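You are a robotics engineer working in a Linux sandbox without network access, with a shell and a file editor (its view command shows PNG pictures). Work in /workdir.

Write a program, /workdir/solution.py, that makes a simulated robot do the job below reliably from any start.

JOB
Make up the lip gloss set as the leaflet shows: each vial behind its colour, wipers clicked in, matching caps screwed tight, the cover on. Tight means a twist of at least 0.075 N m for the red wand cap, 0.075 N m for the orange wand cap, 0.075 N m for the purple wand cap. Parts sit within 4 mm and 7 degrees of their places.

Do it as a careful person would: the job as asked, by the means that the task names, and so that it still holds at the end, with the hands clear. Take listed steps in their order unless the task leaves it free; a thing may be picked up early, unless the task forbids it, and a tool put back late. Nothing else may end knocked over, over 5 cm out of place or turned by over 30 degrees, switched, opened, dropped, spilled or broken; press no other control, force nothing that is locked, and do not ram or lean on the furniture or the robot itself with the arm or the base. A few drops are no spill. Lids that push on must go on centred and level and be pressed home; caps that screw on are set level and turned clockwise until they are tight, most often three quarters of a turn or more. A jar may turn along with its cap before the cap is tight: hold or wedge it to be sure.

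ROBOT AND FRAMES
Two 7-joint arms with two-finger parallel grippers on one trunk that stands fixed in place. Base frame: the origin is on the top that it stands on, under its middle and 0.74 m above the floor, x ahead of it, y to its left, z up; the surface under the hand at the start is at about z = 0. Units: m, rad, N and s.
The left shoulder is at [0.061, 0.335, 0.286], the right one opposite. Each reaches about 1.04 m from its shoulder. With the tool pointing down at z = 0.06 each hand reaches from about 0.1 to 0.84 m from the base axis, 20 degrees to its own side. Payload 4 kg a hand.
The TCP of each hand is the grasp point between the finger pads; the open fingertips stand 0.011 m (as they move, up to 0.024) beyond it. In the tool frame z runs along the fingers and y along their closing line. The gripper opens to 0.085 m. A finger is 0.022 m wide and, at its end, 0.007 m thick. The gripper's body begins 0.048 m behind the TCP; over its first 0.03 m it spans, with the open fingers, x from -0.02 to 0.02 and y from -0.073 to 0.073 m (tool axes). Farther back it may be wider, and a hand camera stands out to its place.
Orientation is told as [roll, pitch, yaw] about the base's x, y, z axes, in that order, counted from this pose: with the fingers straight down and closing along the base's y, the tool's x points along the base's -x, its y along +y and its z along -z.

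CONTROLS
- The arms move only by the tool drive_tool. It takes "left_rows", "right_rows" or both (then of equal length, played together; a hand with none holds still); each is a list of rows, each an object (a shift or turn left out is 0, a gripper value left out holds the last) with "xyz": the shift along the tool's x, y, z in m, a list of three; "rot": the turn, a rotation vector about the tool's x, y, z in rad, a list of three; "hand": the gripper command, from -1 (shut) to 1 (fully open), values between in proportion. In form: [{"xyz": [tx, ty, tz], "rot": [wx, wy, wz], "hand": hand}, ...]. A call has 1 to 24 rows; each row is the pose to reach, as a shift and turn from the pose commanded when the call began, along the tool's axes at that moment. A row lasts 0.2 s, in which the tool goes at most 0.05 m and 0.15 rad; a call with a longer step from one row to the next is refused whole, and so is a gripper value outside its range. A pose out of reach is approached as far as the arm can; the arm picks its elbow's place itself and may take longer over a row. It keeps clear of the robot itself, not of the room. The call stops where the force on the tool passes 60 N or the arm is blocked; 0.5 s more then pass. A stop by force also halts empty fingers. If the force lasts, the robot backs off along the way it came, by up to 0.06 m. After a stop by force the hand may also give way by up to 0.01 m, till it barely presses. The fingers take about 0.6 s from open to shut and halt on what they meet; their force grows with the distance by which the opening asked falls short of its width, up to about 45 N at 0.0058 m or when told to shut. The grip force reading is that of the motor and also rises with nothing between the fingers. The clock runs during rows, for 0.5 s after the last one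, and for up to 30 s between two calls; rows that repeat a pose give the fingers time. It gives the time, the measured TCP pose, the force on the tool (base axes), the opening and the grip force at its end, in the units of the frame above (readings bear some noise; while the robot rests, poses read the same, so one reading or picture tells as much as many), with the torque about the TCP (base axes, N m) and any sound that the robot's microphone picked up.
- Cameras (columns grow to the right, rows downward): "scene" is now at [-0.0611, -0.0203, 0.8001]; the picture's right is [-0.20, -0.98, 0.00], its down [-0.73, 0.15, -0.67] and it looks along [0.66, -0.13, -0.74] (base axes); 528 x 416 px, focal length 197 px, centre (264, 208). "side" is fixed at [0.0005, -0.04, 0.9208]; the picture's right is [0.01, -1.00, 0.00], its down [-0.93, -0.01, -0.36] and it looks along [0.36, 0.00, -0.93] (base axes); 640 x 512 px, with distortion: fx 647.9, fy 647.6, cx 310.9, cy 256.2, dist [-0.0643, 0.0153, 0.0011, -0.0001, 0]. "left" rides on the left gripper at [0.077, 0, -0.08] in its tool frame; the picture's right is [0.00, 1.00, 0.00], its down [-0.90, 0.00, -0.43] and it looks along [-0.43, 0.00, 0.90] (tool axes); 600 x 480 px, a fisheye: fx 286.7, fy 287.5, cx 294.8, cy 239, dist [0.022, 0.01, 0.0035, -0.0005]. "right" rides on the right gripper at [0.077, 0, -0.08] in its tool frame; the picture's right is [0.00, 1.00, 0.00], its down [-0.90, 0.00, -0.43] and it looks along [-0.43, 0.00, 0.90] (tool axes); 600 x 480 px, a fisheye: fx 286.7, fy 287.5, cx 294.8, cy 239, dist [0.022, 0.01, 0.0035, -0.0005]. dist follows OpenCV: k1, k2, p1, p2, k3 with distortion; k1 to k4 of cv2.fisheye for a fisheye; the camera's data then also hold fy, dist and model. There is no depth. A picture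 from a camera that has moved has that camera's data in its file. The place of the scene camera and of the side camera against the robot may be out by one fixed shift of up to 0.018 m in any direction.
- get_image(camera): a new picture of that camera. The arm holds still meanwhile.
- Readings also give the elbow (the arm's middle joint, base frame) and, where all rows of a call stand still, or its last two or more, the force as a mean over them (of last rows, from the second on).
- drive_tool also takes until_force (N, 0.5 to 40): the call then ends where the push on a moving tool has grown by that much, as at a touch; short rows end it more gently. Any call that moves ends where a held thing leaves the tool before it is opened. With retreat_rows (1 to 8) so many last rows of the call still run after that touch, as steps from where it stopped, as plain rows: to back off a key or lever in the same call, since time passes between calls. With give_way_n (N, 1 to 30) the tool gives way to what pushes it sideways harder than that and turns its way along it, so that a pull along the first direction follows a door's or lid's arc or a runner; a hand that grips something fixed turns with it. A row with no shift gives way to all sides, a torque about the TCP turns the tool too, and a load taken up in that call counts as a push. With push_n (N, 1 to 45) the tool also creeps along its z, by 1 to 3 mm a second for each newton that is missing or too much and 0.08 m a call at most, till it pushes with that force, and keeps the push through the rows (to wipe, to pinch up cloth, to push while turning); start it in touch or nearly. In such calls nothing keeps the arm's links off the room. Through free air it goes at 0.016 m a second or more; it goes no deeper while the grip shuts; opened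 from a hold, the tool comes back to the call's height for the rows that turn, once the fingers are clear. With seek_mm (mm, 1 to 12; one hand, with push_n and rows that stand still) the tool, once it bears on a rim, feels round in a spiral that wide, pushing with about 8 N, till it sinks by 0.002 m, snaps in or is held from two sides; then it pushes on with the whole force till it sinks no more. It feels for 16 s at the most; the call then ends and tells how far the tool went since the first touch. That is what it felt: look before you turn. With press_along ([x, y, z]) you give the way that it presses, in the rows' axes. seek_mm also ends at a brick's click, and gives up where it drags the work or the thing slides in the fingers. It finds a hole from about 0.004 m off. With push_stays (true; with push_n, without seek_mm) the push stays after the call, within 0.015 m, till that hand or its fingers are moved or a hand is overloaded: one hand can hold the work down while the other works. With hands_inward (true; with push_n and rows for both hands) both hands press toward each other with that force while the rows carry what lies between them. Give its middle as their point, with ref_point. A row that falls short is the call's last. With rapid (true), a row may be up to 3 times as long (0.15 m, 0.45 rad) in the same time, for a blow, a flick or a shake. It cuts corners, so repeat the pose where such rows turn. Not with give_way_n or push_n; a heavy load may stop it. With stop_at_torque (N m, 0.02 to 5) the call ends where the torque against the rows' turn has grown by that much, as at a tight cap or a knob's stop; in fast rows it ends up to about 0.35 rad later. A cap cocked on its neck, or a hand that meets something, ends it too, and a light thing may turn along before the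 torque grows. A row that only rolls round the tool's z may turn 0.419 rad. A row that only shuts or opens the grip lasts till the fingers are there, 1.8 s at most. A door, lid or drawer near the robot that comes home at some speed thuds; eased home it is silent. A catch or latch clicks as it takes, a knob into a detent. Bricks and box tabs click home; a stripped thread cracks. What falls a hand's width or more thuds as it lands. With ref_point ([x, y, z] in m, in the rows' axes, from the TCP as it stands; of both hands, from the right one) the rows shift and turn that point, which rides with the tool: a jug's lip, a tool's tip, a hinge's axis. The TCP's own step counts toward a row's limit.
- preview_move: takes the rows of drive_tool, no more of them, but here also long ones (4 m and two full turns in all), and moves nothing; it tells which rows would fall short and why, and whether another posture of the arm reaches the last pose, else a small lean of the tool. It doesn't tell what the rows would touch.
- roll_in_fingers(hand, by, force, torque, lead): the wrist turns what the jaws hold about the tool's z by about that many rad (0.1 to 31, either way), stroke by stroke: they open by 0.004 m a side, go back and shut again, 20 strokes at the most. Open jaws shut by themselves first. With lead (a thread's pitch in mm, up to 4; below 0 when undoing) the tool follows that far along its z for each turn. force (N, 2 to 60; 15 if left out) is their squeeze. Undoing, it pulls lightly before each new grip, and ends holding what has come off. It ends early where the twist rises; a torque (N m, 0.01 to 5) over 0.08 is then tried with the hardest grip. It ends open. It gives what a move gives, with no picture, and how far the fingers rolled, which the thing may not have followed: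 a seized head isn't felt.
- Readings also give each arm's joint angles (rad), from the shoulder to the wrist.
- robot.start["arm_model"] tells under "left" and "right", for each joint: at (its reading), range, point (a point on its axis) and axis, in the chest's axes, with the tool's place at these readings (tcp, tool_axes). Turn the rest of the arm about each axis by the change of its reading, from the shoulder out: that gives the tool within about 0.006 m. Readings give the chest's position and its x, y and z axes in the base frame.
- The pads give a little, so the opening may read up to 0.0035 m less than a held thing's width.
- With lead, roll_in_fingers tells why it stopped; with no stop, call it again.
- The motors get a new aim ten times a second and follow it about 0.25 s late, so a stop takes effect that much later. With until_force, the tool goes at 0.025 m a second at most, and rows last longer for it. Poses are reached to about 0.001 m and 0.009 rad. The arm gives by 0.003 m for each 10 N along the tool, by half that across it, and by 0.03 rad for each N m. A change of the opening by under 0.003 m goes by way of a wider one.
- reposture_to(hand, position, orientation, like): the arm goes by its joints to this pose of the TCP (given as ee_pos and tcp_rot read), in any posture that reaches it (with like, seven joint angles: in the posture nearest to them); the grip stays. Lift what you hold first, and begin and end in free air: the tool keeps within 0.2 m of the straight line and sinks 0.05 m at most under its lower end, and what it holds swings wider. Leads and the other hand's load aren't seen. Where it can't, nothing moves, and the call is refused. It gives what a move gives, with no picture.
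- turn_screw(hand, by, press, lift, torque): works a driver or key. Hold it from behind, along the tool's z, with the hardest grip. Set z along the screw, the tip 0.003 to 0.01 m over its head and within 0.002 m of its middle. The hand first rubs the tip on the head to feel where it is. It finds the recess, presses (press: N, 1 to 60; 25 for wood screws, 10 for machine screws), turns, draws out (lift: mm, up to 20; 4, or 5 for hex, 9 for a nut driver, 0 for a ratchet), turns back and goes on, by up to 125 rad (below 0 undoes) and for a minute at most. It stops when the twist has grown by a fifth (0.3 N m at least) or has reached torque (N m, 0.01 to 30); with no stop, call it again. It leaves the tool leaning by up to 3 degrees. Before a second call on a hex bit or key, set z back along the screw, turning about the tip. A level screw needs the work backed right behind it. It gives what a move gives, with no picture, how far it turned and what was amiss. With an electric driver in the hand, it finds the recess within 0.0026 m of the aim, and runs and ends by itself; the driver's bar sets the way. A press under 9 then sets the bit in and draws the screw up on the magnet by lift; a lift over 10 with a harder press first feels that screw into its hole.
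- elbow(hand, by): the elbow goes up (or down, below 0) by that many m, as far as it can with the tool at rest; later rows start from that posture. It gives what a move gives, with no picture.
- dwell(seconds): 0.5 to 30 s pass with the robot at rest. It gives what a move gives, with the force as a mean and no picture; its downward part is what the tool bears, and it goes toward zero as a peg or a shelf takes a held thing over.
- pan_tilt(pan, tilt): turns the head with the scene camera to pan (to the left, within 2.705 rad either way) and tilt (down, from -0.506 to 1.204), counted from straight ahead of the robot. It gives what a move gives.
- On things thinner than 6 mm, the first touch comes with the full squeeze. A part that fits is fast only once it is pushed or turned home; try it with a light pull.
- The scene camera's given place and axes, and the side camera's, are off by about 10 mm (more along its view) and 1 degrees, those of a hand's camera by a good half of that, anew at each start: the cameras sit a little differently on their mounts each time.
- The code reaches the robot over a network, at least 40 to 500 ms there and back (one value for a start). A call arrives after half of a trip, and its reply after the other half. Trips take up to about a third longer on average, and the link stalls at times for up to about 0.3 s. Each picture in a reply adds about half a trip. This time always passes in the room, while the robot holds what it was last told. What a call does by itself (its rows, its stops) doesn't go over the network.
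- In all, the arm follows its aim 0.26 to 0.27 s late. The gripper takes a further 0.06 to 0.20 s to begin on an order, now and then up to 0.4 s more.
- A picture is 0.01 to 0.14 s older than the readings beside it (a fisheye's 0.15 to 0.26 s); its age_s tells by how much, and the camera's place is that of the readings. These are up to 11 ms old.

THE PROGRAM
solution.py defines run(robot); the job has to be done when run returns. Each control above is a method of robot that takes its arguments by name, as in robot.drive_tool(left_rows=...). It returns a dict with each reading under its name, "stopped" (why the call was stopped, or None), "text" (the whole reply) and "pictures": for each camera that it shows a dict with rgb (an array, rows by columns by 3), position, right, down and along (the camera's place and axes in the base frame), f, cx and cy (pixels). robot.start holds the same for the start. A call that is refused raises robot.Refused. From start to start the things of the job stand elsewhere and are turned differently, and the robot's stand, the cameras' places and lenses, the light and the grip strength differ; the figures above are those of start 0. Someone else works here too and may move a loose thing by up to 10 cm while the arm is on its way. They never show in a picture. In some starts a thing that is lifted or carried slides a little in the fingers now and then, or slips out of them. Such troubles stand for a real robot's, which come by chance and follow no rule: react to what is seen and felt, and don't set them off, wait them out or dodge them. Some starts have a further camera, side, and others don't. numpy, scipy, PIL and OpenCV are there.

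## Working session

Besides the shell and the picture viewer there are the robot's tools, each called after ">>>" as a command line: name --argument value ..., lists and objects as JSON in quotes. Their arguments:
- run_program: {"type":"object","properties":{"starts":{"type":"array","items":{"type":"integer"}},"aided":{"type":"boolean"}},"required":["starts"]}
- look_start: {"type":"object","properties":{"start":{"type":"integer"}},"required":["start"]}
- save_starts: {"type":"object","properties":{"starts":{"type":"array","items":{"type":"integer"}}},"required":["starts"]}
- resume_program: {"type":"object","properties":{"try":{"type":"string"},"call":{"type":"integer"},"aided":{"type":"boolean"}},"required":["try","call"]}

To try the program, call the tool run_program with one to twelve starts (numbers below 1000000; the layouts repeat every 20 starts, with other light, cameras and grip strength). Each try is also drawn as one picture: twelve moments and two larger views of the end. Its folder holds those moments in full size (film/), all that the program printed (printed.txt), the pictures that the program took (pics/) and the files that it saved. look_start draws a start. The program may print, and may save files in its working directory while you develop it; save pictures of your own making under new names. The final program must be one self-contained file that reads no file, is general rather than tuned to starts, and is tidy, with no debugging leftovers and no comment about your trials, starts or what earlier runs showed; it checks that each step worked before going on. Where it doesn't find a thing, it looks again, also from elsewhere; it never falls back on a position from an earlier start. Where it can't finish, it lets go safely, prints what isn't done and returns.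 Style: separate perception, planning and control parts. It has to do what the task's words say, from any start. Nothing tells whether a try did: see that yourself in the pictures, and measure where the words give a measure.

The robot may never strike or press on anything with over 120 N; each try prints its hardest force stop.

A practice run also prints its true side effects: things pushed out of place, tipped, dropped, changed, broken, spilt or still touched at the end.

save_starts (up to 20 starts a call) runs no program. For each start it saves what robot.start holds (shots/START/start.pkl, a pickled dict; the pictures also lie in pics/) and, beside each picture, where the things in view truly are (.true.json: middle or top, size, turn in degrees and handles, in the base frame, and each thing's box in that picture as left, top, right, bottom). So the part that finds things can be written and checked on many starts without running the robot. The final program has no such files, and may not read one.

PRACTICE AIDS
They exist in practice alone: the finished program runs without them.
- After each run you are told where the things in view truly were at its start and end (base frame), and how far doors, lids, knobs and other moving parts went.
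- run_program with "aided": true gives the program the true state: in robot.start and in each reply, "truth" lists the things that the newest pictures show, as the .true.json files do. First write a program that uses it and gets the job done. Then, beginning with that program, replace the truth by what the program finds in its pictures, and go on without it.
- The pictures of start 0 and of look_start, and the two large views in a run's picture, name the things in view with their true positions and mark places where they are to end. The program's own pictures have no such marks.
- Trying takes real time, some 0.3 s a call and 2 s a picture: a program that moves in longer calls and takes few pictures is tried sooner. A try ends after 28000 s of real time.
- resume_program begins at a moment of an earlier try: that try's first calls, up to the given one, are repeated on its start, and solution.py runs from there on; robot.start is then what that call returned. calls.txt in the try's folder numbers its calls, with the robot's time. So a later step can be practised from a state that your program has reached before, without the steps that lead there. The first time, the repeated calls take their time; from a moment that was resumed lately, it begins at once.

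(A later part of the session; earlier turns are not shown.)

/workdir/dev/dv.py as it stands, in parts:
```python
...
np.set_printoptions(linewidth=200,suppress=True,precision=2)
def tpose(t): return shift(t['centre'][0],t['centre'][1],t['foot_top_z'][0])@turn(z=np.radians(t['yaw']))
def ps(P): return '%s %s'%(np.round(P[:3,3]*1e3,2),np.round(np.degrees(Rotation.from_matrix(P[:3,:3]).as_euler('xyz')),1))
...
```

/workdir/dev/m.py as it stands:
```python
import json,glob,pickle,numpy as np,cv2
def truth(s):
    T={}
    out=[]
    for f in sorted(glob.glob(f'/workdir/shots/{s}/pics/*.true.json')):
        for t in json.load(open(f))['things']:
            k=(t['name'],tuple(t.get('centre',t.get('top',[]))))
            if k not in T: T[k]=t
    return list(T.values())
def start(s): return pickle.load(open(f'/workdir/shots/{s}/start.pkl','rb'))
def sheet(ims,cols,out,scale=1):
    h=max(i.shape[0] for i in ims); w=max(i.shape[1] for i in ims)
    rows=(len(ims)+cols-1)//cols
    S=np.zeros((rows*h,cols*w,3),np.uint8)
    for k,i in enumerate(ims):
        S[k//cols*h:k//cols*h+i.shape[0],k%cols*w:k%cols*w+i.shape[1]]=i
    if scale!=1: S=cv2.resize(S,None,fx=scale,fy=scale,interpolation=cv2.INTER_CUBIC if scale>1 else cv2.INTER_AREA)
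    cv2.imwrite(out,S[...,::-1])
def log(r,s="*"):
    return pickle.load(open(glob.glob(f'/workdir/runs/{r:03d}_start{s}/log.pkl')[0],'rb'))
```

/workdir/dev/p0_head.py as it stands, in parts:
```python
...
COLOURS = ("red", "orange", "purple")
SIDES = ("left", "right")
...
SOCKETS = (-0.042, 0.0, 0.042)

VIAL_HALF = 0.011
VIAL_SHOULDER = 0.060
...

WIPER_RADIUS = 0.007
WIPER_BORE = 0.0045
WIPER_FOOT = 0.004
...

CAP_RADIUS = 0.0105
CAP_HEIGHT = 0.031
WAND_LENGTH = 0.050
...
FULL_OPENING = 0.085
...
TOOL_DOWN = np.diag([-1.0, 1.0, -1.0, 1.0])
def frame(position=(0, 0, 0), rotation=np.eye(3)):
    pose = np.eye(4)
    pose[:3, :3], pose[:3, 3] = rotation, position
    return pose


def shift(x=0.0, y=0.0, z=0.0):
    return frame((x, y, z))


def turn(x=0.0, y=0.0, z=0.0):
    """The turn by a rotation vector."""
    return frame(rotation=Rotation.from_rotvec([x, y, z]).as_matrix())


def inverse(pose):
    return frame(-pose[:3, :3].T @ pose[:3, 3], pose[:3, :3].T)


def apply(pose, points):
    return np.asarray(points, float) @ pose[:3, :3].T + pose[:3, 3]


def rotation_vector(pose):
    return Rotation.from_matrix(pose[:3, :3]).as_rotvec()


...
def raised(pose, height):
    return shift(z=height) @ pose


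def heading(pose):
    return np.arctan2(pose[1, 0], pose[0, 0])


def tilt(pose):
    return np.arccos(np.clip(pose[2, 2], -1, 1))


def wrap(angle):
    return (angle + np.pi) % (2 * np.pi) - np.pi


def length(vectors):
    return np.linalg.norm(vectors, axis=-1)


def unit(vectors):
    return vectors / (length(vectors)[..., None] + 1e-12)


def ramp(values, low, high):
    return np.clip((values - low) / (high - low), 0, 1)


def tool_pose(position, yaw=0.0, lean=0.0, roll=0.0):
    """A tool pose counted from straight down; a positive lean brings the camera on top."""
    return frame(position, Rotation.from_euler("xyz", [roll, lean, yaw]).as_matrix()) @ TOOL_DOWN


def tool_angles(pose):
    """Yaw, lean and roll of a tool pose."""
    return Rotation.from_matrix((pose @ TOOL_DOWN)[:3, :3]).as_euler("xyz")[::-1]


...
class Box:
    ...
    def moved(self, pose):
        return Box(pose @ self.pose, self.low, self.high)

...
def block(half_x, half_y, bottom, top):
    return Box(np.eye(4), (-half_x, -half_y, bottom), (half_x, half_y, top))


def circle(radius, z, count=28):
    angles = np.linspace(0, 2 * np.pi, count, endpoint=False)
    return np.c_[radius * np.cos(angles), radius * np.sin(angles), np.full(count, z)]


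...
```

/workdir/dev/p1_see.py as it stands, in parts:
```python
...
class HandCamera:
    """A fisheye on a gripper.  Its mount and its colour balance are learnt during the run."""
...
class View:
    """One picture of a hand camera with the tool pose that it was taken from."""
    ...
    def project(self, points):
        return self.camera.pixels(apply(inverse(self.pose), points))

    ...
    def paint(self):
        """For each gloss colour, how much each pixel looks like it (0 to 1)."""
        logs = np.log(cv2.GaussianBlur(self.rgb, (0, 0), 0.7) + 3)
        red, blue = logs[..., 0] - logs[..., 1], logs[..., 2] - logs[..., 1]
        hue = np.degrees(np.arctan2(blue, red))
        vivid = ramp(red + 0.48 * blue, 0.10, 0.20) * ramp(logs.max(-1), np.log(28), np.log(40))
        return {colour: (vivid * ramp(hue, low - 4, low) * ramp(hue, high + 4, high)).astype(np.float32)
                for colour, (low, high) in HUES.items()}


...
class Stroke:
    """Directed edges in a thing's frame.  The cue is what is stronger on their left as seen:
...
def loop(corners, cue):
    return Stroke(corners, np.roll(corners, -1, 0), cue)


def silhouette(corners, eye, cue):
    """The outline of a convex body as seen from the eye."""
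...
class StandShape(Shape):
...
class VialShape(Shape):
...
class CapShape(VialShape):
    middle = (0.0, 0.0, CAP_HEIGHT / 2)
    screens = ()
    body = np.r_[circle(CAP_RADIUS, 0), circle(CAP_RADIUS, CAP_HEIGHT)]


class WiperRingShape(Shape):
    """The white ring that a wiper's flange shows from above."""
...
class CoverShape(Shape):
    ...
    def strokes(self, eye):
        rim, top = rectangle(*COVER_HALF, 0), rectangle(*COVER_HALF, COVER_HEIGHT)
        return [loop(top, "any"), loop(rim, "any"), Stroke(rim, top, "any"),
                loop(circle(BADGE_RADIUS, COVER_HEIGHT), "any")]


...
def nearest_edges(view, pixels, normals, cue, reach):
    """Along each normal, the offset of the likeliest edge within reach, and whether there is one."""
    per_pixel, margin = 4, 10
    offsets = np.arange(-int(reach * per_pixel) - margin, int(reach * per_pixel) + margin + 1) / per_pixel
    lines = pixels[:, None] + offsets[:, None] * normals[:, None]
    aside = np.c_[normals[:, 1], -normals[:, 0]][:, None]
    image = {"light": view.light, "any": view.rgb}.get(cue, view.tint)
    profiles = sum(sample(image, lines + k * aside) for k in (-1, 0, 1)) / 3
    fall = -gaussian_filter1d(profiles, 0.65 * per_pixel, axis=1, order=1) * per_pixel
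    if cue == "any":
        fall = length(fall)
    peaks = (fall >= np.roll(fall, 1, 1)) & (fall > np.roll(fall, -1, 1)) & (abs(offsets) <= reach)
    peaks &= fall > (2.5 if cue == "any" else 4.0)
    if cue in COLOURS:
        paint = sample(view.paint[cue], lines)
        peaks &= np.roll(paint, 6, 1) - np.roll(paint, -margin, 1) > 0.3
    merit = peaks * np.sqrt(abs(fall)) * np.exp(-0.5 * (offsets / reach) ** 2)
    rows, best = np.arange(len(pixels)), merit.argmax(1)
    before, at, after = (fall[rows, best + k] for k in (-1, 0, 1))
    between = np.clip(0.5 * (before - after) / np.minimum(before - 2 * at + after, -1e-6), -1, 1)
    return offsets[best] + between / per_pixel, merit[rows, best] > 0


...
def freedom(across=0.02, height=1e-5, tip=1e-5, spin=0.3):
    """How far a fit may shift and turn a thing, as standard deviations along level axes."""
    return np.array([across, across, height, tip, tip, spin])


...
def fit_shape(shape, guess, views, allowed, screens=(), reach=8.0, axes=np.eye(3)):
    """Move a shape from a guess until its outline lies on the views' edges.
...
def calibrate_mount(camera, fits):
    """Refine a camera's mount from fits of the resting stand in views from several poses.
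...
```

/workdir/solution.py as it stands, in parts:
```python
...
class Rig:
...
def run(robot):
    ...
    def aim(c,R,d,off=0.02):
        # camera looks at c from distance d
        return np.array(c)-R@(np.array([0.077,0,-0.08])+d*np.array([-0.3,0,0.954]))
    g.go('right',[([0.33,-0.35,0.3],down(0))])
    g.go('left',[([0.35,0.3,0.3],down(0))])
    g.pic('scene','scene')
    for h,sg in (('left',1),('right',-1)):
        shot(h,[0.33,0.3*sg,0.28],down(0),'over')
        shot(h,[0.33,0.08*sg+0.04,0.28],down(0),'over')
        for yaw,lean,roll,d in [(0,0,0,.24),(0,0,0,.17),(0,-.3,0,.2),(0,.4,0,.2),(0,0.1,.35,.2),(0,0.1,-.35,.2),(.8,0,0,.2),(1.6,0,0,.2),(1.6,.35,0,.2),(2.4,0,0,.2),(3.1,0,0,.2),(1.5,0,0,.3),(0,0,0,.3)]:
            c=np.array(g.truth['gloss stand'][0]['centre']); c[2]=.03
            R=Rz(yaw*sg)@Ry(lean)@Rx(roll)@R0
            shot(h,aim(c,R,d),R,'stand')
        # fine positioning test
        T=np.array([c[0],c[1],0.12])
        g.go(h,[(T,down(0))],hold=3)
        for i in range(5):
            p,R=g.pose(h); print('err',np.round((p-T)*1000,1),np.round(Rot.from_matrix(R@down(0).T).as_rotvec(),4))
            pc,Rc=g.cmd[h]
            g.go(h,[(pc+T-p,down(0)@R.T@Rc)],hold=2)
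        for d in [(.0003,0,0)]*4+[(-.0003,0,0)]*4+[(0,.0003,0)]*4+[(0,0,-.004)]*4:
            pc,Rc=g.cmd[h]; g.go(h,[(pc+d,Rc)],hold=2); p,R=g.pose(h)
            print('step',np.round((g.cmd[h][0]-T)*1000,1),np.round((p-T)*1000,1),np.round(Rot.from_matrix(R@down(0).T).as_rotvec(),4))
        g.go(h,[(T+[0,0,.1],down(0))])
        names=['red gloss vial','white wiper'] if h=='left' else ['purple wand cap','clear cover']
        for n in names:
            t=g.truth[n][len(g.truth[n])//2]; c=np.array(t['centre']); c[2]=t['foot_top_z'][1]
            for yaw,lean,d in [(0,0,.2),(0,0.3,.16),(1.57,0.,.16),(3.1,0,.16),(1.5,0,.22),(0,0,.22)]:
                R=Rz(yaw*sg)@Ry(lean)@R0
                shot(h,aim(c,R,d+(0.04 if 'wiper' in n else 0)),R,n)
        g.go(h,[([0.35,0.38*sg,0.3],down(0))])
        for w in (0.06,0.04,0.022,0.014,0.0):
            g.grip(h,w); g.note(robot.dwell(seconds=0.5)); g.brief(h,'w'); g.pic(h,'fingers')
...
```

View /workdir/view/a.png

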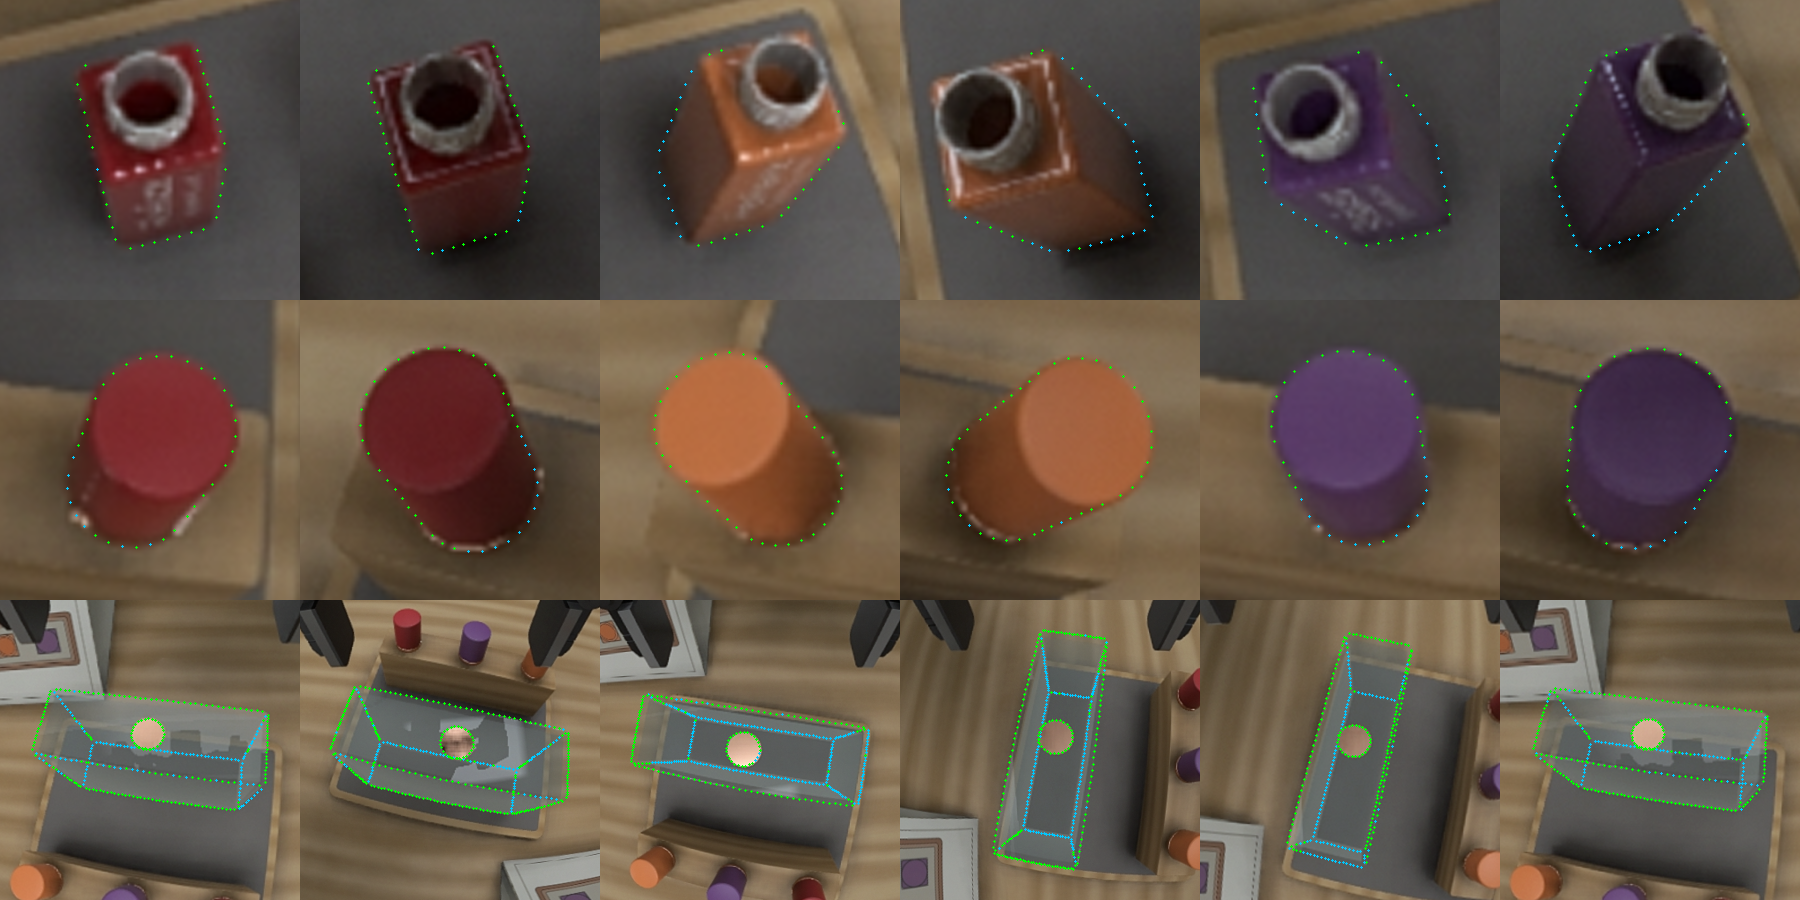

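```bash
cd /workdir/dev; python3 - <<'E'
import re
s=open('p0_head.py').read()
s=s.replace('WIPER_RADIUS = 0.007\n','WIPER_RADIUS = 0.0072\n').replace('CAP_RADIUS = 0.0105','CAP_RADIUS = 0.0109').replace('CAP_HEIGHT = 0.031','CAP_HEIGHT = 0.0306\nCAP_BAND = 0.002').replace('VIAL_HALF = 0.011','VIAL_HALF = 0.0109')
open('p0_head.py','w').write(s)
s=open('p1_see.py').read()
s=s.replace('circle(CAP_RADIUS, 0), circle','circle(CAP_RADIUS, CAP_BAND), circle')
s=s.replace('peaks &= fall > (2.5 if cue == "any" else 4.0)','peaks &= fall > {"light": 4.0, "any": 2.5}.get(cue, 2.0)')
s=s.replace('ramp(red + 0.48 * blue, 0.10, 0.20)','ramp(red + 0.48 * blue, 0.08, 0.17)')
s=s.replace('''[loop(top, "any"), loop(rim, "any"), Stroke(rim, top, "any"),''','''[loop(top, "any"), silhouette(np.r_[rim, top], eye, "any"),''')
open('p1_see.py','w').write(s)
E
cat > p3_plan.py <<'E'
# ======================================================================================
# Planning: reach and paths
# ======================================================================================

UPPER_ARM, FOREARM, HAND_LENGTH = 0.421, 0.3143, 0.3095
WRIST_SPAN = (0.262, 0.715)


class Reach:
    """An arm's kinematics with its elbow up."""

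    def __init__(self, model, chest):
        self.shoulder = np.add(chest, [*model["point"][0][:2], model["point"][1][2]])
        self.sign = -np.sign(model["axis"][0][2])

    def wrist(self, tool):
        """The wrist's bearing, distance over the ground and height, counted from the shoulder."""
        x, y, z = tool[:3, 3] - HAND_LENGTH * tool[:3, 2] - self.shoulder
        return np.array([np.arctan2(y, x), np.hypot(x, y), z])

    def twist(self, tool):
        """How far the hand is turned from the middle of its range, where the camera is outermost."""
        return wrap(tool_angles(tool)[0] - self.wrist(tool)[0] - np.pi)

    def posture(self, tool):
        bearing, radius, height = self.wrist(tool)
        bend = (radius ** 2 + height ** 2 - UPPER_ARM ** 2 - FOREARM ** 2) / (2 * UPPER_ARM * FOREARM)
        elbow = np.arccos(np.clip(bend, -1, 1))
        lift = np.arctan2(radius, height) - np.arctan2(FOREARM * np.sin(elbow), UPPER_ARM + FOREARM * bend)
        hand = inverse(turn(z=bearing) @ turn(y=lift + elbow)) @ tool
        roll = np.arctan2(hand[1, 2], hand[0, 2])
        spin = wrap(np.arctan2(hand[2, 1], -hand[2, 0]) - np.pi)
        return np.array([-self.sign * bearing, lift, 0.0, elbow, self.sign * roll, tilt(hand), self.sign * spin])

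    def strain(self, tool):
        """How awkward a pose is for the arm; infinite where it is out of reach."""
        span, twist = np.hypot(*self.wrist(tool)[1:]), abs(self.twist(tool))
        if not WRIST_SPAN[0] < span < WRIST_SPAN[1] or twist > 2.75 or self.posture(tool)[5] > 1.9:
            return np.inf
        return 0.1 * twist + ramp(twist, 2.0, 2.75) + ramp(span, 0.30, WRIST_SPAN[0]) + ramp(span, 0.55, 0.72)

    def within_span(self, tool):
        """The pose, shifted toward or away from the shoulder as far as the wrist's span requires."""
        bearing, radius, height = self.wrist(tool)
        least, most = (np.sqrt(max(span ** 2 - height ** 2, 0.19 ** 2))
                       for span in (WRIST_SPAN[0] + 0.001, WRIST_SPAN[1] - 0.001))
        change = np.clip(radius, least, most) - radius
        return shift(change * np.cos(bearing), change * np.sin(bearing)) @ tool

    def swing(self, start, goal, start_twist=None):
        """Poses from start to goal that keep the wrist within its span and its range of twist."""
        first = self.twist(start) if start_twist is None else start_twist
        (_, *from_angles), (goal_yaw, *to_angles) = tool_angles(start), tool_angles(goal)
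        turned = self.twist(goal) - first + self.wrist(goal)[0] - self.wrist(start)[0]
        count = int(max(abs(turned) / 0.9, length(goal[:3, 3] - start[:3, 3]) / 0.09)) + 1
        places = np.linspace(start[:3, 3], goal[:3, 3], count + 1)[1:-1]
        angles = np.linspace([goal_yaw - turned, *from_angles], [goal_yaw, *to_angles], count + 1)[1:-1]
        return [self.within_span(tool_pose(place, *angle)) for place, angle in zip(places, angles)] + [goal]

    def route(self, start, goal, height, start_twist=None):
        """Up to a travelling height, across, and down to the goal."""
        above_start, above_goal = (raised(pose, max(0.0, height - pose[2, 3])) for pose in (start, goal))
        return [above_start, *self.swing(above_start, above_goal, start_twist), goal]


E
cat > p4_ctrl.py <<'E'
# ======================================================================================
# Control
# ======================================================================================

class Setback(Exception):
    """A step did not go as planned; the job looks again and tries once more."""


class Link:
    """Calls the robot and keeps its newest readings."""

    def __init__(self, robot):
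        self.robot = robot
        self.readings = dict(robot.start)

    def call(self, control, **arguments):
        try:
            reply = getattr(self.robot, control)(**arguments)
        except self.robot.Refused as refusal:
            raise Setback(f"{control} was refused: {refusal}") from refusal
        if "clock" in reply:
            self.readings = {**self.readings, **reply}
        return reply


def paced(start, path, step, turn_step):
    """One pose for each row along a path, easing in and out."""
    poses = [start, *path]
    legs = [np.r_[b[:3, 3] - a[:3, 3], rotation_vector(inverse(a) @ b)] for a, b in zip(poses, poses[1:])]
    ends = np.cumsum([0.0] + [max(length(leg[:3]) / step, length(leg[3:]) / turn_step, 1e-6) for leg in legs])
    count = int(np.ceil(ends[-1] + min(2.0, ends[-1])))
    speeds = np.minimum(np.minimum(np.arange(1, count + 1), np.arange(count, 0, -1)), 3)
    rows = []
    for progress in np.cumsum(speeds) / speeds.sum() * ends[-1]:
        k = min(np.searchsorted(ends, progress), len(legs)) - 1
        part = legs[k] * (progress - ends[k]) / (ends[k + 1] - ends[k])
        rows.append(shift(*part[:3]) @ poses[k] @ turn(*part[3:]))
    return rows


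class Arm:
    """One arm with its gripper and its camera."""

    def __init__(self, link, side):
        start = link.robot.start
        self.link, self.side = link, side
        self.reach = Reach(start["arm_model"][side], start["chest position"])
        self.camera = HandCamera(start["pictures"][side])
        self.aim = self.pose

    def reading(self, name):
        return self.link.readings[f"{self.side}_{name}"]

    @property
    def pose(self):
        return tool_pose(self.reading("ee_pos"), *self.reading("tcp_rot")[::-1])

    @property
    def opening(self):
        return self.reading("gripper_width")

    @property
    def twist(self):
        """The hand's twist, counted on past half a turn where the wrist is wound that far."""
        twist, joints = self.reach.twist(self.pose), self.reading("joint angles")
        wound = -self.reach.sign * (joints[6] + joints[4] * np.cos(joints[5]))
        return wound + wrap(twist - wound)

    def look(self):
        picture = self.link.call("get_image", camera=self.side)["pictures"][self.side]
        return View(self.camera, picture["rgb"], self.pose, self.opening)

    def rows(self, poses, opening=None):
        grip = {} if opening is None else {"hand": float(2 * opening / FULL_OPENING - 1)}
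        steps = [inverse(self.aim) @ pose for pose in poses]
        return {f"{self.side}_rows": [{"xyz": step[:3, 3].tolist(), "rot": rotation_vector(step).tolist(), **grip}
                                      for step in steps]}

    def can_follow(self, path):
        kept = np.unique(np.linspace(len(path) - 1, 0, 24).round().astype(int))
        return "fall short" not in self.link.call("preview_move", **self.rows([path[k] for k in kept]))["text"]

    def drive(self, poses, opening=None, **options):
        """Play one row for each pose.  Returns why the rows were stopped, or None."""
        for first in range(0, len(poses), 24):
            part = poses[first:first + 24]
            reply = self.link.call("drive_tool", **self.rows(part, opening), **options)
            stopped = reply["stopped"] or ("out of reach" if "out of reach" in reply["text"] else None)
            self.aim = self.pose if stopped or "push_n" in options else part[-1]
            if stopped:
                return stopped
        return None

    def follow(self, *legs, step=0.045, turn_step=0.14, opening=None, rest=2):
        """Go through free air along legs, each a list of poses, halting briefly after each."""
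        poses = [self.aim]
        for leg in legs:
            poses += paced(poses[-1], leg, step, turn_step) + [leg[-1]]
        stopped = self.drive(poses[1:] + rest * poses[-1:], opening)
        if stopped:
            raise Setback(f"the {self.side} arm was stopped: {stopped}")

    def travel(self, goal, height, **pace):
        path = self.reach.route(self.aim, goal, height, self.twist)
        if not self.can_follow(path):
            raise Setback(f"the {self.side} arm has no clear way to its goal")
        self.follow(path[:1], path[1:-1], path[-1:], **pace)

    def reposture(self, goal):
        """Go to a pose by the joints, ending with the elbow up."""
        self.link.call("reposture_to", hand=self.side, position=goal[:3, 3].tolist(),
                       orientation=tool_angles(goal)[::-1].tolist(), like=self.reach.posture(goal).tolist())
        self.aim = self.pose

    def set_opening(self, opening):
        self.drive([self.aim], opening)

    def force(self):
        """The mean force on the resting tool."""
        self.link.call("dwell", seconds=0.5)
        return np.array(self.reading("force"))


E
cat > dbg.py <<'E'

# ---- development only ----
import pickle as _pk, sys as _sys, traceback as _tb, time as _time
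_LOG=[]; _F=open('trace.txt','w'); _STATE={}
np.set_printoptions(linewidth=200,suppress=True,precision=2)
def note(*a): print(*a,file=_F); _F.flush()
def ps(P): return '%s %s'%(np.round(P[:3,3]*1e3,1),np.round(np.degrees(Rotation.from_matrix(P[:3,:3]).as_euler('xyz')),1))
_call=Link.call
def _logged(self,control,**a):
    _STATE['n']=_STATE.get('n',0)+1
    who='>'.join(f.name for f in _tb.extract_stack()[:-1] if f.filename.endswith('solution.py') and f.name not in('run','_run','drive','<module>','_look','_w') and not f.name.startswith('<'))
    try: r=_call(self,control,**a)
    except Exception as e: note('#%d'%_STATE['n'],who,control,'EXC',e); raise
    if r.get('truth'): _STATE['truth']=r['truth']
    opt={k:(round(v,3) if isinstance(v,float) else v) for k,v in a.items() if not k.endswith('rows') and k not in('like','position','orientation')}
    if 'clock' in r:
        extra=[x for x in r['text'].split('\n') if not x.startswith(('left_','right_','chest','head','clock','truth')) and 'joints allow' not in x and 'stops so far' not in x]
        for h in SIDES:
            if a.get('hand')==h or h+'_rows' in a or (control=='dwell' and h==_STATE.get('h')):
                _STATE['h']=h
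                note('#%d'%_STATE['n'],'t=%.0f'%r['clock'],who,opt or '',h[0].upper(),np.array(r[h+'_ee_pos'])*1e3,r[h+'_tcp_rot'],'F',r[h+'_force'],'T',r[h+'_ft_torque'],'w %.1f'%(r[h+'_gripper_width']*1e3),r[h+'_gripper_force'],'q',np.round(r[h+'_joint angles'],1),'|',' / '.join(extra))
    elif control=='preview_move':
        if 'every' not in r['text']: note('#%d'%_STATE['n'],who,r['text'])
    else: note('#%d'%_STATE['n'],who,'PIC',len(_LOG))
    _STATE['who']=who
    return r
Link.call=_logged
_look0=Arm.look
def _look(self,*a,**k):
    v=_look0(self,*a,**k)
    _LOG.append(dict(side=self.side,png=cv2.imencode('.png',np.clip(v.rgb/v.camera.gain+.5,0,255).astype(np.uint8))[1],tool=v.tool,opening=v.opening,cam=v.camera.__dict__,truth=_STATE.get('truth'),who=_STATE['who'],call=_STATE['n']))
    return v
Arm.look=_look
_run=run
def run(robot):
    _STATE['truth']=robot.start.get('truth')
    try: _run(robot)
    finally: _pk.dump(_LOG,open('log.pkl','wb'))
E
cat >> dv.py <<'E'
def loadviews(r,s='*'):
    out=[];cams={}
    for p in log(r,s):
        if p['side'] not in cams:
            c=cams[p['side']]=HandCamera.__new__(HandCamera); c.__dict__.update(p['cam'])
        v=View(cams[p['side']],cv2.imdecode(p['png'],-1),p['tool'],p['opening']); v.info={k:x for k,x in p.items() if k!='png'}; out.append(v)
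    return out
def u8(v,g=1): return np.ascontiguousarray(np.clip(v.rgb*g,0,255).astype(np.uint8)[::-1,::-1])
def crop(v,P,half,size=300,g=1.2):
    u=v.project(np.array([P],float))[0]
    return cv2.resize(cv2.getRectSubPix(np.clip(v.rgb*g,0,255).astype(np.uint8),(2*half,2*half),tuple(map(float,u)))[::-1,::-1],(size,size),interpolation=cv2.INTER_CUBIC)
E
cat > e3.py <<'E'
def tpose(t): return shift(t['centre'][0],t['centre'][1],t['foot_top_z'][0])@turn(z=np.radians(t['yaw']))
TR={}
def tr(n):
    L=[t for t in _STATE['truth'] if t['name']==n]
    if L: TR[n]=L
    return TR[n]
def show(n): note('   TRUTH',[(t['centre'],t['yaw'],t['tilt'],t['foot_top_z']) for t in tr(n)])
def best(arm,P,yaws): return min((tool_pose(P,y) for y in yaws),key=arm.reach.strain)
def park(arm): 
    s=arm.reach.sign; return tool_pose([0.33,0.36*s,0.2],np.pi/2*-s)
def calib(arm):
    fits=[]
    for tw,z,off in((-2.2,.14,0),(-1.2,.2,.05),(0,.14,0),(1.2,.2,-.05),(2.2,.14,0),(1.2,.14,.04)):
        c=tpose(tr('gloss stand')[0])[:3,3]; b=np.arctan2(*(c-arm.reach.shoulder)[1::-1])
        arm.travel(arm.reach.within_span(tool_pose([c[0],c[1],z],b+np.pi-tw*arm.reach.sign)@shift(-.02,off,0)),.14)
        v=arm.look(); fits.append(fit_shape(StandShape(),tpose(tr('gloss stand')[0]),[v],freedom(height=.01,tip=.02),reach=12))
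    S=calibrate_mount(arm.camera,fits); note('calib',ps(S),[f.support for f in fits]); return S
def run(robot):
    link=Link(robot); L,R=Arm(link,'left'),Arm(link,'right')
    for t in robot.start['truth']: tr(t['name'])
    for a in (L,R):
        p=park(a); a.follow([frame(np.r_[p[:2,3],a.pose[2,3]],a.pose[:3,:3])],[frame(p[:3,3],a.pose[:3,:3])]); a.reposture(p); a.look()
    calib(R); R.travel(park(R),.14); S=calib(L)
    sy=heading(S)
    def observer(a,P):
        s=a.reach.sign
        T=tool_pose([0,0,0],np.pi/2*-s,np.radians(80)); T[:3,3]=P+np.array([0,s*.13,-.06]); return T
    for c,x in zip(COLOURS,SOCKETS):
        g=tpose(tr(c+' gloss vial')[0])
        T=best(L,g[:3,3]+[0,0,.032+.024],heading(g)+np.arange(4)*np.pi/2)
        L.travel(raised(T,.06),.14,opening=.036); v=L.look()
        f=fit_shape(VialShape(c),g,[v],freedom()); note('vial',ps(f.pose),f.support)
        T=best(L,f.pose[:3,3]+[0,0,.056],heading(f.pose)+np.arange(4)*np.pi/2)
        L.follow([T],step=.02); L.look(); L.set_opening(.018); L.force(); G=inverse(L.pose)@f.pose; G[1,3]=0; L.look()
        L.follow([raised(T,.1)]); v=L.look()
        f=fit_shape(VialShape(c),L.pose@G,[v],np.array([.003,.003,.003,.02,.1,.02]),axes=L.pose[:3,:3]); note('held',ps(G@TOOL_DOWN),ps(inverse(L.pose)@f.pose@TOOL_DOWN),f.support)
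        T=best(L,apply(S,[x,0,.03+.056]),[sy,sy+np.pi])
        L.travel(raised(T,.008),.165); v=L.look()
        f=fit_shape(StandShape(),S,[v],freedom(),[block(.011,.011,0,.07).moved(L.pose@G)]); note('stand',ps(f.pose),f.support); S=f.pose
        note('offset',ps(inverse(S@shift(x))@L.pose@G))
        L.drive(paced(L.aim,[raised(T,-.03)],.003,.1),until_force=5); L.force(); note('offset',ps(inverse(S@shift(x))@L.pose@G)); L.look()
        if (L.pose@G)[2,3]>.026:
            L.drive([L.aim]*2,push_n=8,seek_mm=3); L.force(); note('offset',ps(inverse(S@shift(x))@L.pose@G))
        L.set_opening(.036); L.follow([raised(L.aim,.08)]); L.look(); show(c+' gloss vial'); show('gloss stand')
    W=[tpose(t) for t in robot.start['truth'] if 'wiper' in t['name']]
    for c,x,g in zip(COLOURS,SOCKETS,W):
        T=best(L,g[:3,3]+[0,0,.011+.024],np.arange(12)*np.pi/6)
        L.travel(raised(T,.06),.14,opening=.03); v=L.look()
        f=fit_shape(WiperRingShape(),g,[v],freedom(spin=1e-5)); note('wiper',ps(f.pose),f.support)
        T[:2,3]=f.pose[:2,3]
        L.follow([T],step=.02); L.look(); L.set_opening(.012); L.force(); G=inverse(L.pose)@f.pose; G[1,3]=0; L.look()
        L.follow([raised(T,.1)]); v=L.look()
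        f=fit_shape(WiperRingShape(),L.pose@G,[v],np.array([.003,.003,.0003,.02,.1,.0001]),axes=L.pose[:3,:3]); note('held',ps(G@TOOL_DOWN),ps(inverse(L.pose)@f.pose@TOOL_DOWN),f.support)
        if c=='red':
            P=np.array([.3,0,.17]); L.travel(tool_pose(P,np.pi/2),.14); R.travel(tool_pose(P+[0,-.1,0.01],np.pi/2,-.5),.18); R.look(); R.travel(park(R),.18)
        V=tpose(tr(c+' gloss vial')[0]); top=V[2,3]+.07
        T=best(L,apply(S,[x,0,top+.035]),[sy,sy+np.pi])
        L.travel(raised(T,.02),.15); v=L.look()
        f=fit_shape(VialShape(c),V,[v],freedom(),[block(.062,.018,0,.029).moved(S)]); note('vial in stand',ps(inverse(S)@f.pose),f.support)
        T[:2,3]=f.pose[:2,3]; L.follow([raised(T,.004)],step=.01)
        note('offset',ps(inverse(S@shift(x))@L.pose@G))
        L.drive(paced(L.aim,[raised(T,-.012)],.002,.1),until_force=3); L.force(); note('offset',ps(inverse(S@shift(x))@L.pose@G)); L.look()
        L.set_opening(.03); L.follow([raised(L.aim,.012)]); L.look(); show('white wiper')
        L.set_opening(0.0)
        L.drive(paced(L.aim,[raised(L.aim,-.02)],.002,.1),until_force=3); L.force()
        for F in (5,10,15,20,30): L.drive([L.aim]*5,push_n=F)
        L.follow([raised(L.aim,.04)]); L.set_opening(.04); L.look(); show('white wiper')
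    L.travel(park(L),.15)
    for c,x in zip(COLOURS,SOCKETS):
        g=raised(tpose(tr(c+' wand cap')[0]),.05)
        T=best(R,g[:3,3]+[0,0,.014+.024],np.arange(12)*np.pi/6)
        R.travel(raised(T,.05),.15,opening=.036); v=R.look()
        f=fit_shape(CapShape(c),g,[v],freedom(spin=1e-5)); note('cap',ps(f.pose),f.support)
        T[:2,3]=f.pose[:2,3]
        R.follow([T],step=.02); R.look(); R.set_opening(.019); R.force(); G=inverse(R.pose)@f.pose; G[1,3]=0; R.look()
        R.follow([raised(T,.1)]); v=R.look()
        f=fit_shape(CapShape(c),R.pose@G,[v],np.array([.003,.003,.003,.02,.1,.0001]),axes=R.pose[:3,:3]); note('held',ps(G@TOOL_DOWN),ps(inverse(R.pose)@f.pose@TOOL_DOWN),f.support)
        if c=='red':
            P=np.array([.3,0,.21]); R.travel(tool_pose(P,-np.pi/2),.2); L.travel(tool_pose(P+[0,.1,-0.02],-np.pi/2,-.5),.18); L.look(); L.travel(park(L),.18)
        V=tpose(tr(c+' gloss vial')[0]); top=V[2,3]+.0715
        T=min((tool_pose(apply(S,[x,0,top+.05+.038]),y) for y in(sy,sy+np.pi)),key=lambda T:-R.reach.twist(T))
        R.travel(raised(T,.01),.205); v=R.look()
        f=fit_shape(WiperRingShape(),shift(*T[:2,3],top-.015),[v],freedom(spin=1e-5)); note('ring',ps(inverse(S)@f.pose),f.support)
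        T[:2,3]=f.pose[:2,3]; R.follow([raised(T,.004)],step=.01)
        R.drive(paced(R.aim,[raised(T,-.065)],.004,.1),until_force=6); R.force(); note('offset',ps(inverse(S@shift(x))@R.pose@G)); R.look(); show(c+' wand cap')
        if c=='red':
            for i in range(12):
                st=R.drive([R.aim@turn(z=.1*k) for k in(1,2,3,4,4,4,4,4)],push_n=8,stop_at_torque=.12)
                if st: break
            R.force(); R.set_opening(.034)
        else:
            link.call('roll_in_fingers',hand='right',by=15.,force=15.,torque=.1,lead=2.); R.aim=R.pose
        R.follow([raised(R.aim,.05)]); R.look(); show(c+' wand cap'); show('gloss stand'); note(tr(c+' wand cap'))
        S=fit_shape(StandShape(),tpose(tr('gloss stand')[0]),[R.look()],freedom()).pose; sy=heading(S)
E
cat > mk.sh <<'E'
#!/bin/bash
# mk.sh            -> final solution.py ; mk.sh dbg [exp.py] -> with tracing
cd /workdir/dev
if [ "$1" = dbg ]; then cat p[0-9]_*.py $2 dbg.py > ../solution.py; else cat p[0-9]_*.py > ../solution.py; fi
python3 -m py_compile ../solution.py && rm -rf ../__pycache__
E
chmod +x mk.sh; ./mk.sh dbg e3.py
```

```text
(no output)
```

>>> run_program --starts '[5]' --aided true

```text
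start 5: the program crashed; ended at 74 s after 25 calls; force stops 0; side effects: none; picture: runs/004_start5/film.png
truly, at the start (base frame, m): gloss stand middle [0.296, 0.172, 0.015], turned 150.0 degrees; red gloss vial middle [0.381, 0.376, 0.044], turned -75.0 degrees; orange gloss vial middle [0.394, 0.323, 0.044], turned -75.0 degrees; purple gloss vial middle [0.367, 0.43, 0.044], turned -75.0 degrees; clear cover middle [0.449, -0.144, 0.058], turned -100.0 degrees; white wiper middle [0.283, 0.401, 0.017], turned 32.0 degrees; red wand cap middle [0.346, -0.182, 0.055], turned -100.0 degrees; white wiper middle [0.31, 0.358, 0.017], turned -75.0 degrees; orange wand cap middle [0.364, -0.074, 0.055], turned -100.0 degrees; white wiper middle [0.324, 0.305, 0.017], turned -75.0 degrees; purple wand cap middle [0.355, -0.128, 0.055], turned -100.0 degrees; gloss set leaflet middle [0.618, 0.12, 0.133], turned -90.0 degrees; wand board middle [0.399, -0.135, 0.032], turned -100.0 degrees; vial board middle [0.347, 0.368, 0.009], turned -75.0 degrees
truly, at the end (base frame, m): gloss stand middle [0.296, 0.172, 0.015], turned 150.0 degrees; red gloss vial middle [0.381, 0.376, 0.044], turned -75.0 degrees; orange gloss vial middle [0.394, 0.323, 0.044], turned -75.0 degrees; purple gloss vial middle [0.367, 0.43, 0.044], turned -75.0 degrees; clear cover middle [0.449, -0.144, 0.058], turned -100.0 degrees; white wiper middle [0.283, 0.401, 0.017], turned 32.0 degrees; red wand cap middle [0.346, -0.182, 0.055], turned -100.0 degrees; white wiper middle [0.31, 0.358, 0.017], turned -75.0 degrees; orange wand cap middle [0.364, -0.074, 0.055], turned -100.0 degrees; white wiper middle [0.324, 0.305, 0.017], turned -75.0 degrees; purple wand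 cap middle [0.355, -0.128, 0.055], turned -100.0 degrees; vial board middle [0.347, 0.368, 0.009], turned -75.0 degrees; gloss set leaflet middle [0.618, 0.12, 0.133], turned -90.0 degrees; wand board middle [0.399, -0.135, 0.032], turned -100.0 degrees
Traceback (most recent call last):
  File "solution.py", line 832, in run
    try: _run(robot)
         ~~~~^^^^^^^
  File "solution.py", line 724, in run
    calib(R); R.travel(park(R),.14); S=calib(L)
              ~~~~~~~~^^^^^^^^^^^^^
  File "solution.py", line 684, in travel
    raise Setback(f"the {self.side} arm has no clear way to its goal")
<run_path>.Setback: the right arm has no clear way to its goal
```

```bash
cd /workdir; cat > dev/tr.sh <<'E'
#!/bin/bash
# tr.sh run start  -> trace without force/torque
sed -E 's/ F \[[^]]*\] T \[[^]]*\]//; s/ +/ /g; s/\[ /[/g' /workdir/runs/$(printf %03d $1)_start$2/trace.txt
E
chmod +x dev/tr.sh; dev/tr.sh 4 5 | grep -v PIC
```

```text
#1 t=6 follow L [330. 358.5 200.7] [0.0, 0.0, 0.0] w 85.2 0.0 q [-1.2 0.7 -1.7 2.2 0.7 1.2 2.3] | 
#2 t=18 reposture {'hand': 'left'} L [329.6 360.1 199.9] [-0.001, 0.002, -1.569] w 85.2 0.1 q [-0.2 0.1 -0.1 2.2 0. 0.9 -1.5] | 
#4 t=24 follow R [330.5 -359.3 199.8] [0.002, -0.002, 0.0] w 85.1 0.1 q [-1.3 0.5 -1.5 2.2 0.5 1. 2.6] | 
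#5 t=37 reposture {'hand': 'right'} R [330.3 -359.8 199.7] [0.0, 0.002, 1.571] w 85.1 0.0 q [-0.2 0.1 -0.1 2.2 0. 0.9 -1.5] | 
#8 t=44 calib>travel>follow R [285.6 189.5 141.7] [-0.003, -0.004, 2.075] w 85.1 0.0 q [1. 0.8 -0.3 1.3 0.3 1.1 -2.4] | 
#11 t=49 calib>travel>follow R [272.8 122.6 202.2] [-0.002, 0.002, 3.072] w 85.1 0.1 q [0.8 0.6 -0.6 1.5 0.4 1.2 -1.5] | 
#14 t=55 calib>travel>follow R [286.9 154.3 142.3] [0.004, 0.002, -2.01] w 85.1 0.1 q [0.7 0.9 -0.9 1.4 0.7 1.2 -0.5] | 
#17 t=61 calib>travel>follow R [273.6 123.8 201. ] [0.002, 0.002, -0.81] w 85.1 0.0 q [0.5 0.9 -1.2 1.4 0.8 1.4 0.6] | 
#20 t=67 calib>travel>follow R [315.8 175.3 141.3] [0.002, -0.003, 0.19] w 85.1 0.0 q [0.6 1.1 -1.3 1.3 1.1 1.5 1.6] | 
#23 t=72 calib>travel>follow R [339. 185.1 141.3] [0.0, 0.002, -0.811] w 85.1 0.1 q [0.6 1.1 -1.1 1.2 0.9 1.4 0.7] | 
calib [296. 172.5 0. ] [-0. -0. 150.2] [np.float64(0.9684684684684685), np.float64(0.745945945945946), np.float64(0.9727272727272728), np.float64(1.0), np.float64(0.972972972972973), np.float64(0.9262672811059908)]
#25 travel>can_follow right hand would fall short: row 7, 8, 9 (row 7: joint 6, 7 at its end (1 is at the shoulder); short by 0.005 m and 0.314 rad; another posture of the arm reaches the last pose)
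```

```bash
cd /workdir/dev; python3 - <<'E'
s=open('p4_ctrl.py').read()
a=s.index('        steps = [inverse(self.aim) @ pose for pose in poses]'); b=s.index('    def can_follow')
s=s[:a]+'''        rows, turned = [], np.zeros(3)
        for pose in poses:
            step = inverse(self.aim) @ pose
            ways = rotation_vector(step) + np.outer([0, -2 * np.pi], unit(rotation_vector(step)))
            turned = ways[length(ways - turned).argmin()]
            rows.append({"xyz": step[:3, 3].tolist(), "rot": turned.tolist(), **grip})
        return {f"{self.side}_rows": rows}

'''+s[b:]
open('p4_ctrl.py','w').write(s)
E
./mk.sh dbg e3.py
```

```text
(no output)
```

>>> run_program --starts '[5]' --aided true

```text
start 5: the program crashed; ended at 358 s after 175 calls; force stops 0; side effects: none; picture: runs/005_start5/film.png
truly, at the start (base frame, m): gloss stand middle [0.296, 0.172, 0.015], turned 150.0 degrees; red gloss vial middle [0.381, 0.376, 0.044], turned -75.0 degrees; orange gloss vial middle [0.394, 0.323, 0.044], turned -75.0 degrees; purple gloss vial middle [0.367, 0.43, 0.044], turned -75.0 degrees; clear cover middle [0.449, -0.144, 0.058], turned -100.0 degrees; white wiper middle [0.283, 0.401, 0.017], turned 32.0 degrees; red wand cap middle [0.346, -0.182, 0.055], turned -100.0 degrees; white wiper middle [0.31, 0.358, 0.017], turned -75.0 degrees; orange wand cap middle [0.364, -0.074, 0.055], turned -100.0 degrees; white wiper middle [0.324, 0.305, 0.017], turned -75.0 degrees; purple wand cap middle [0.355, -0.128, 0.055], turned -100.0 degrees; gloss set leaflet middle [0.618, 0.12, 0.133], turned -90.0 degrees; wand board middle [0.399, -0.135, 0.032], turned -100.0 degrees; vial board middle [0.347, 0.368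, 0.009], turned -75.0 degrees
truly, at the end (base frame, m): gloss stand middle [0.296, 0.172, 0.015], turned 150.0 degrees; red gloss vial middle [0.333, 0.151, 0.048], turned -120.0 degrees; orange gloss vial middle [0.296, 0.173, 0.048], turned -120.0 degrees; purple gloss vial middle [0.259, 0.193, 0.048], turned -120.0 degrees; clear cover middle [0.449, -0.144, 0.058], turned -100.0 degrees; white wiper middle [0.333, 0.151, 0.078], turned -179.0 degrees; red wand cap middle [0.346, -0.182, 0.055], turned -100.0 degrees; white wiper middle [0.297, 0.172, 0.085], turned 46.0 degrees; orange wand cap middle [0.364, -0.074, 0.055], turned -100.0 degrees; white wiper middle [0.322, 0.303, 0.017], turned -77.0 degrees; purple wand cap middle [0.355, -0.128, 0.055], turned -100.0 degrees; vial board middle [0.347, 0.366, 0.009], turned -77.0 degrees; wand board middle [0.399, -0.135, 0.032], turned -100.0 degrees; gloss set leaflet middle [0.618, 0.12, 0.133], turned -90.0 degrees
Traceback (most recent call last):
  File "solution.py", line 836, in run
    try: _run(robot)
         ~~~~^^^^^^^
  File "solution.py", line 772, in run
    L.follow([raised(L.aim,.04)]); L.set_opening(.04); L.look(); show('white wiper')
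    ~~~~~~~~^^^^^^^^^^^^^^^^^^^^^
  File "solution.py", line 683, in follow
    raise Setback(f"the {self.side} arm was stopped: {stopped}")
<run_path>.Setback: the left arm was stopped: stopped in row 3 (left hand): the held thing left the tool; the commanded pose is now the measured one
```

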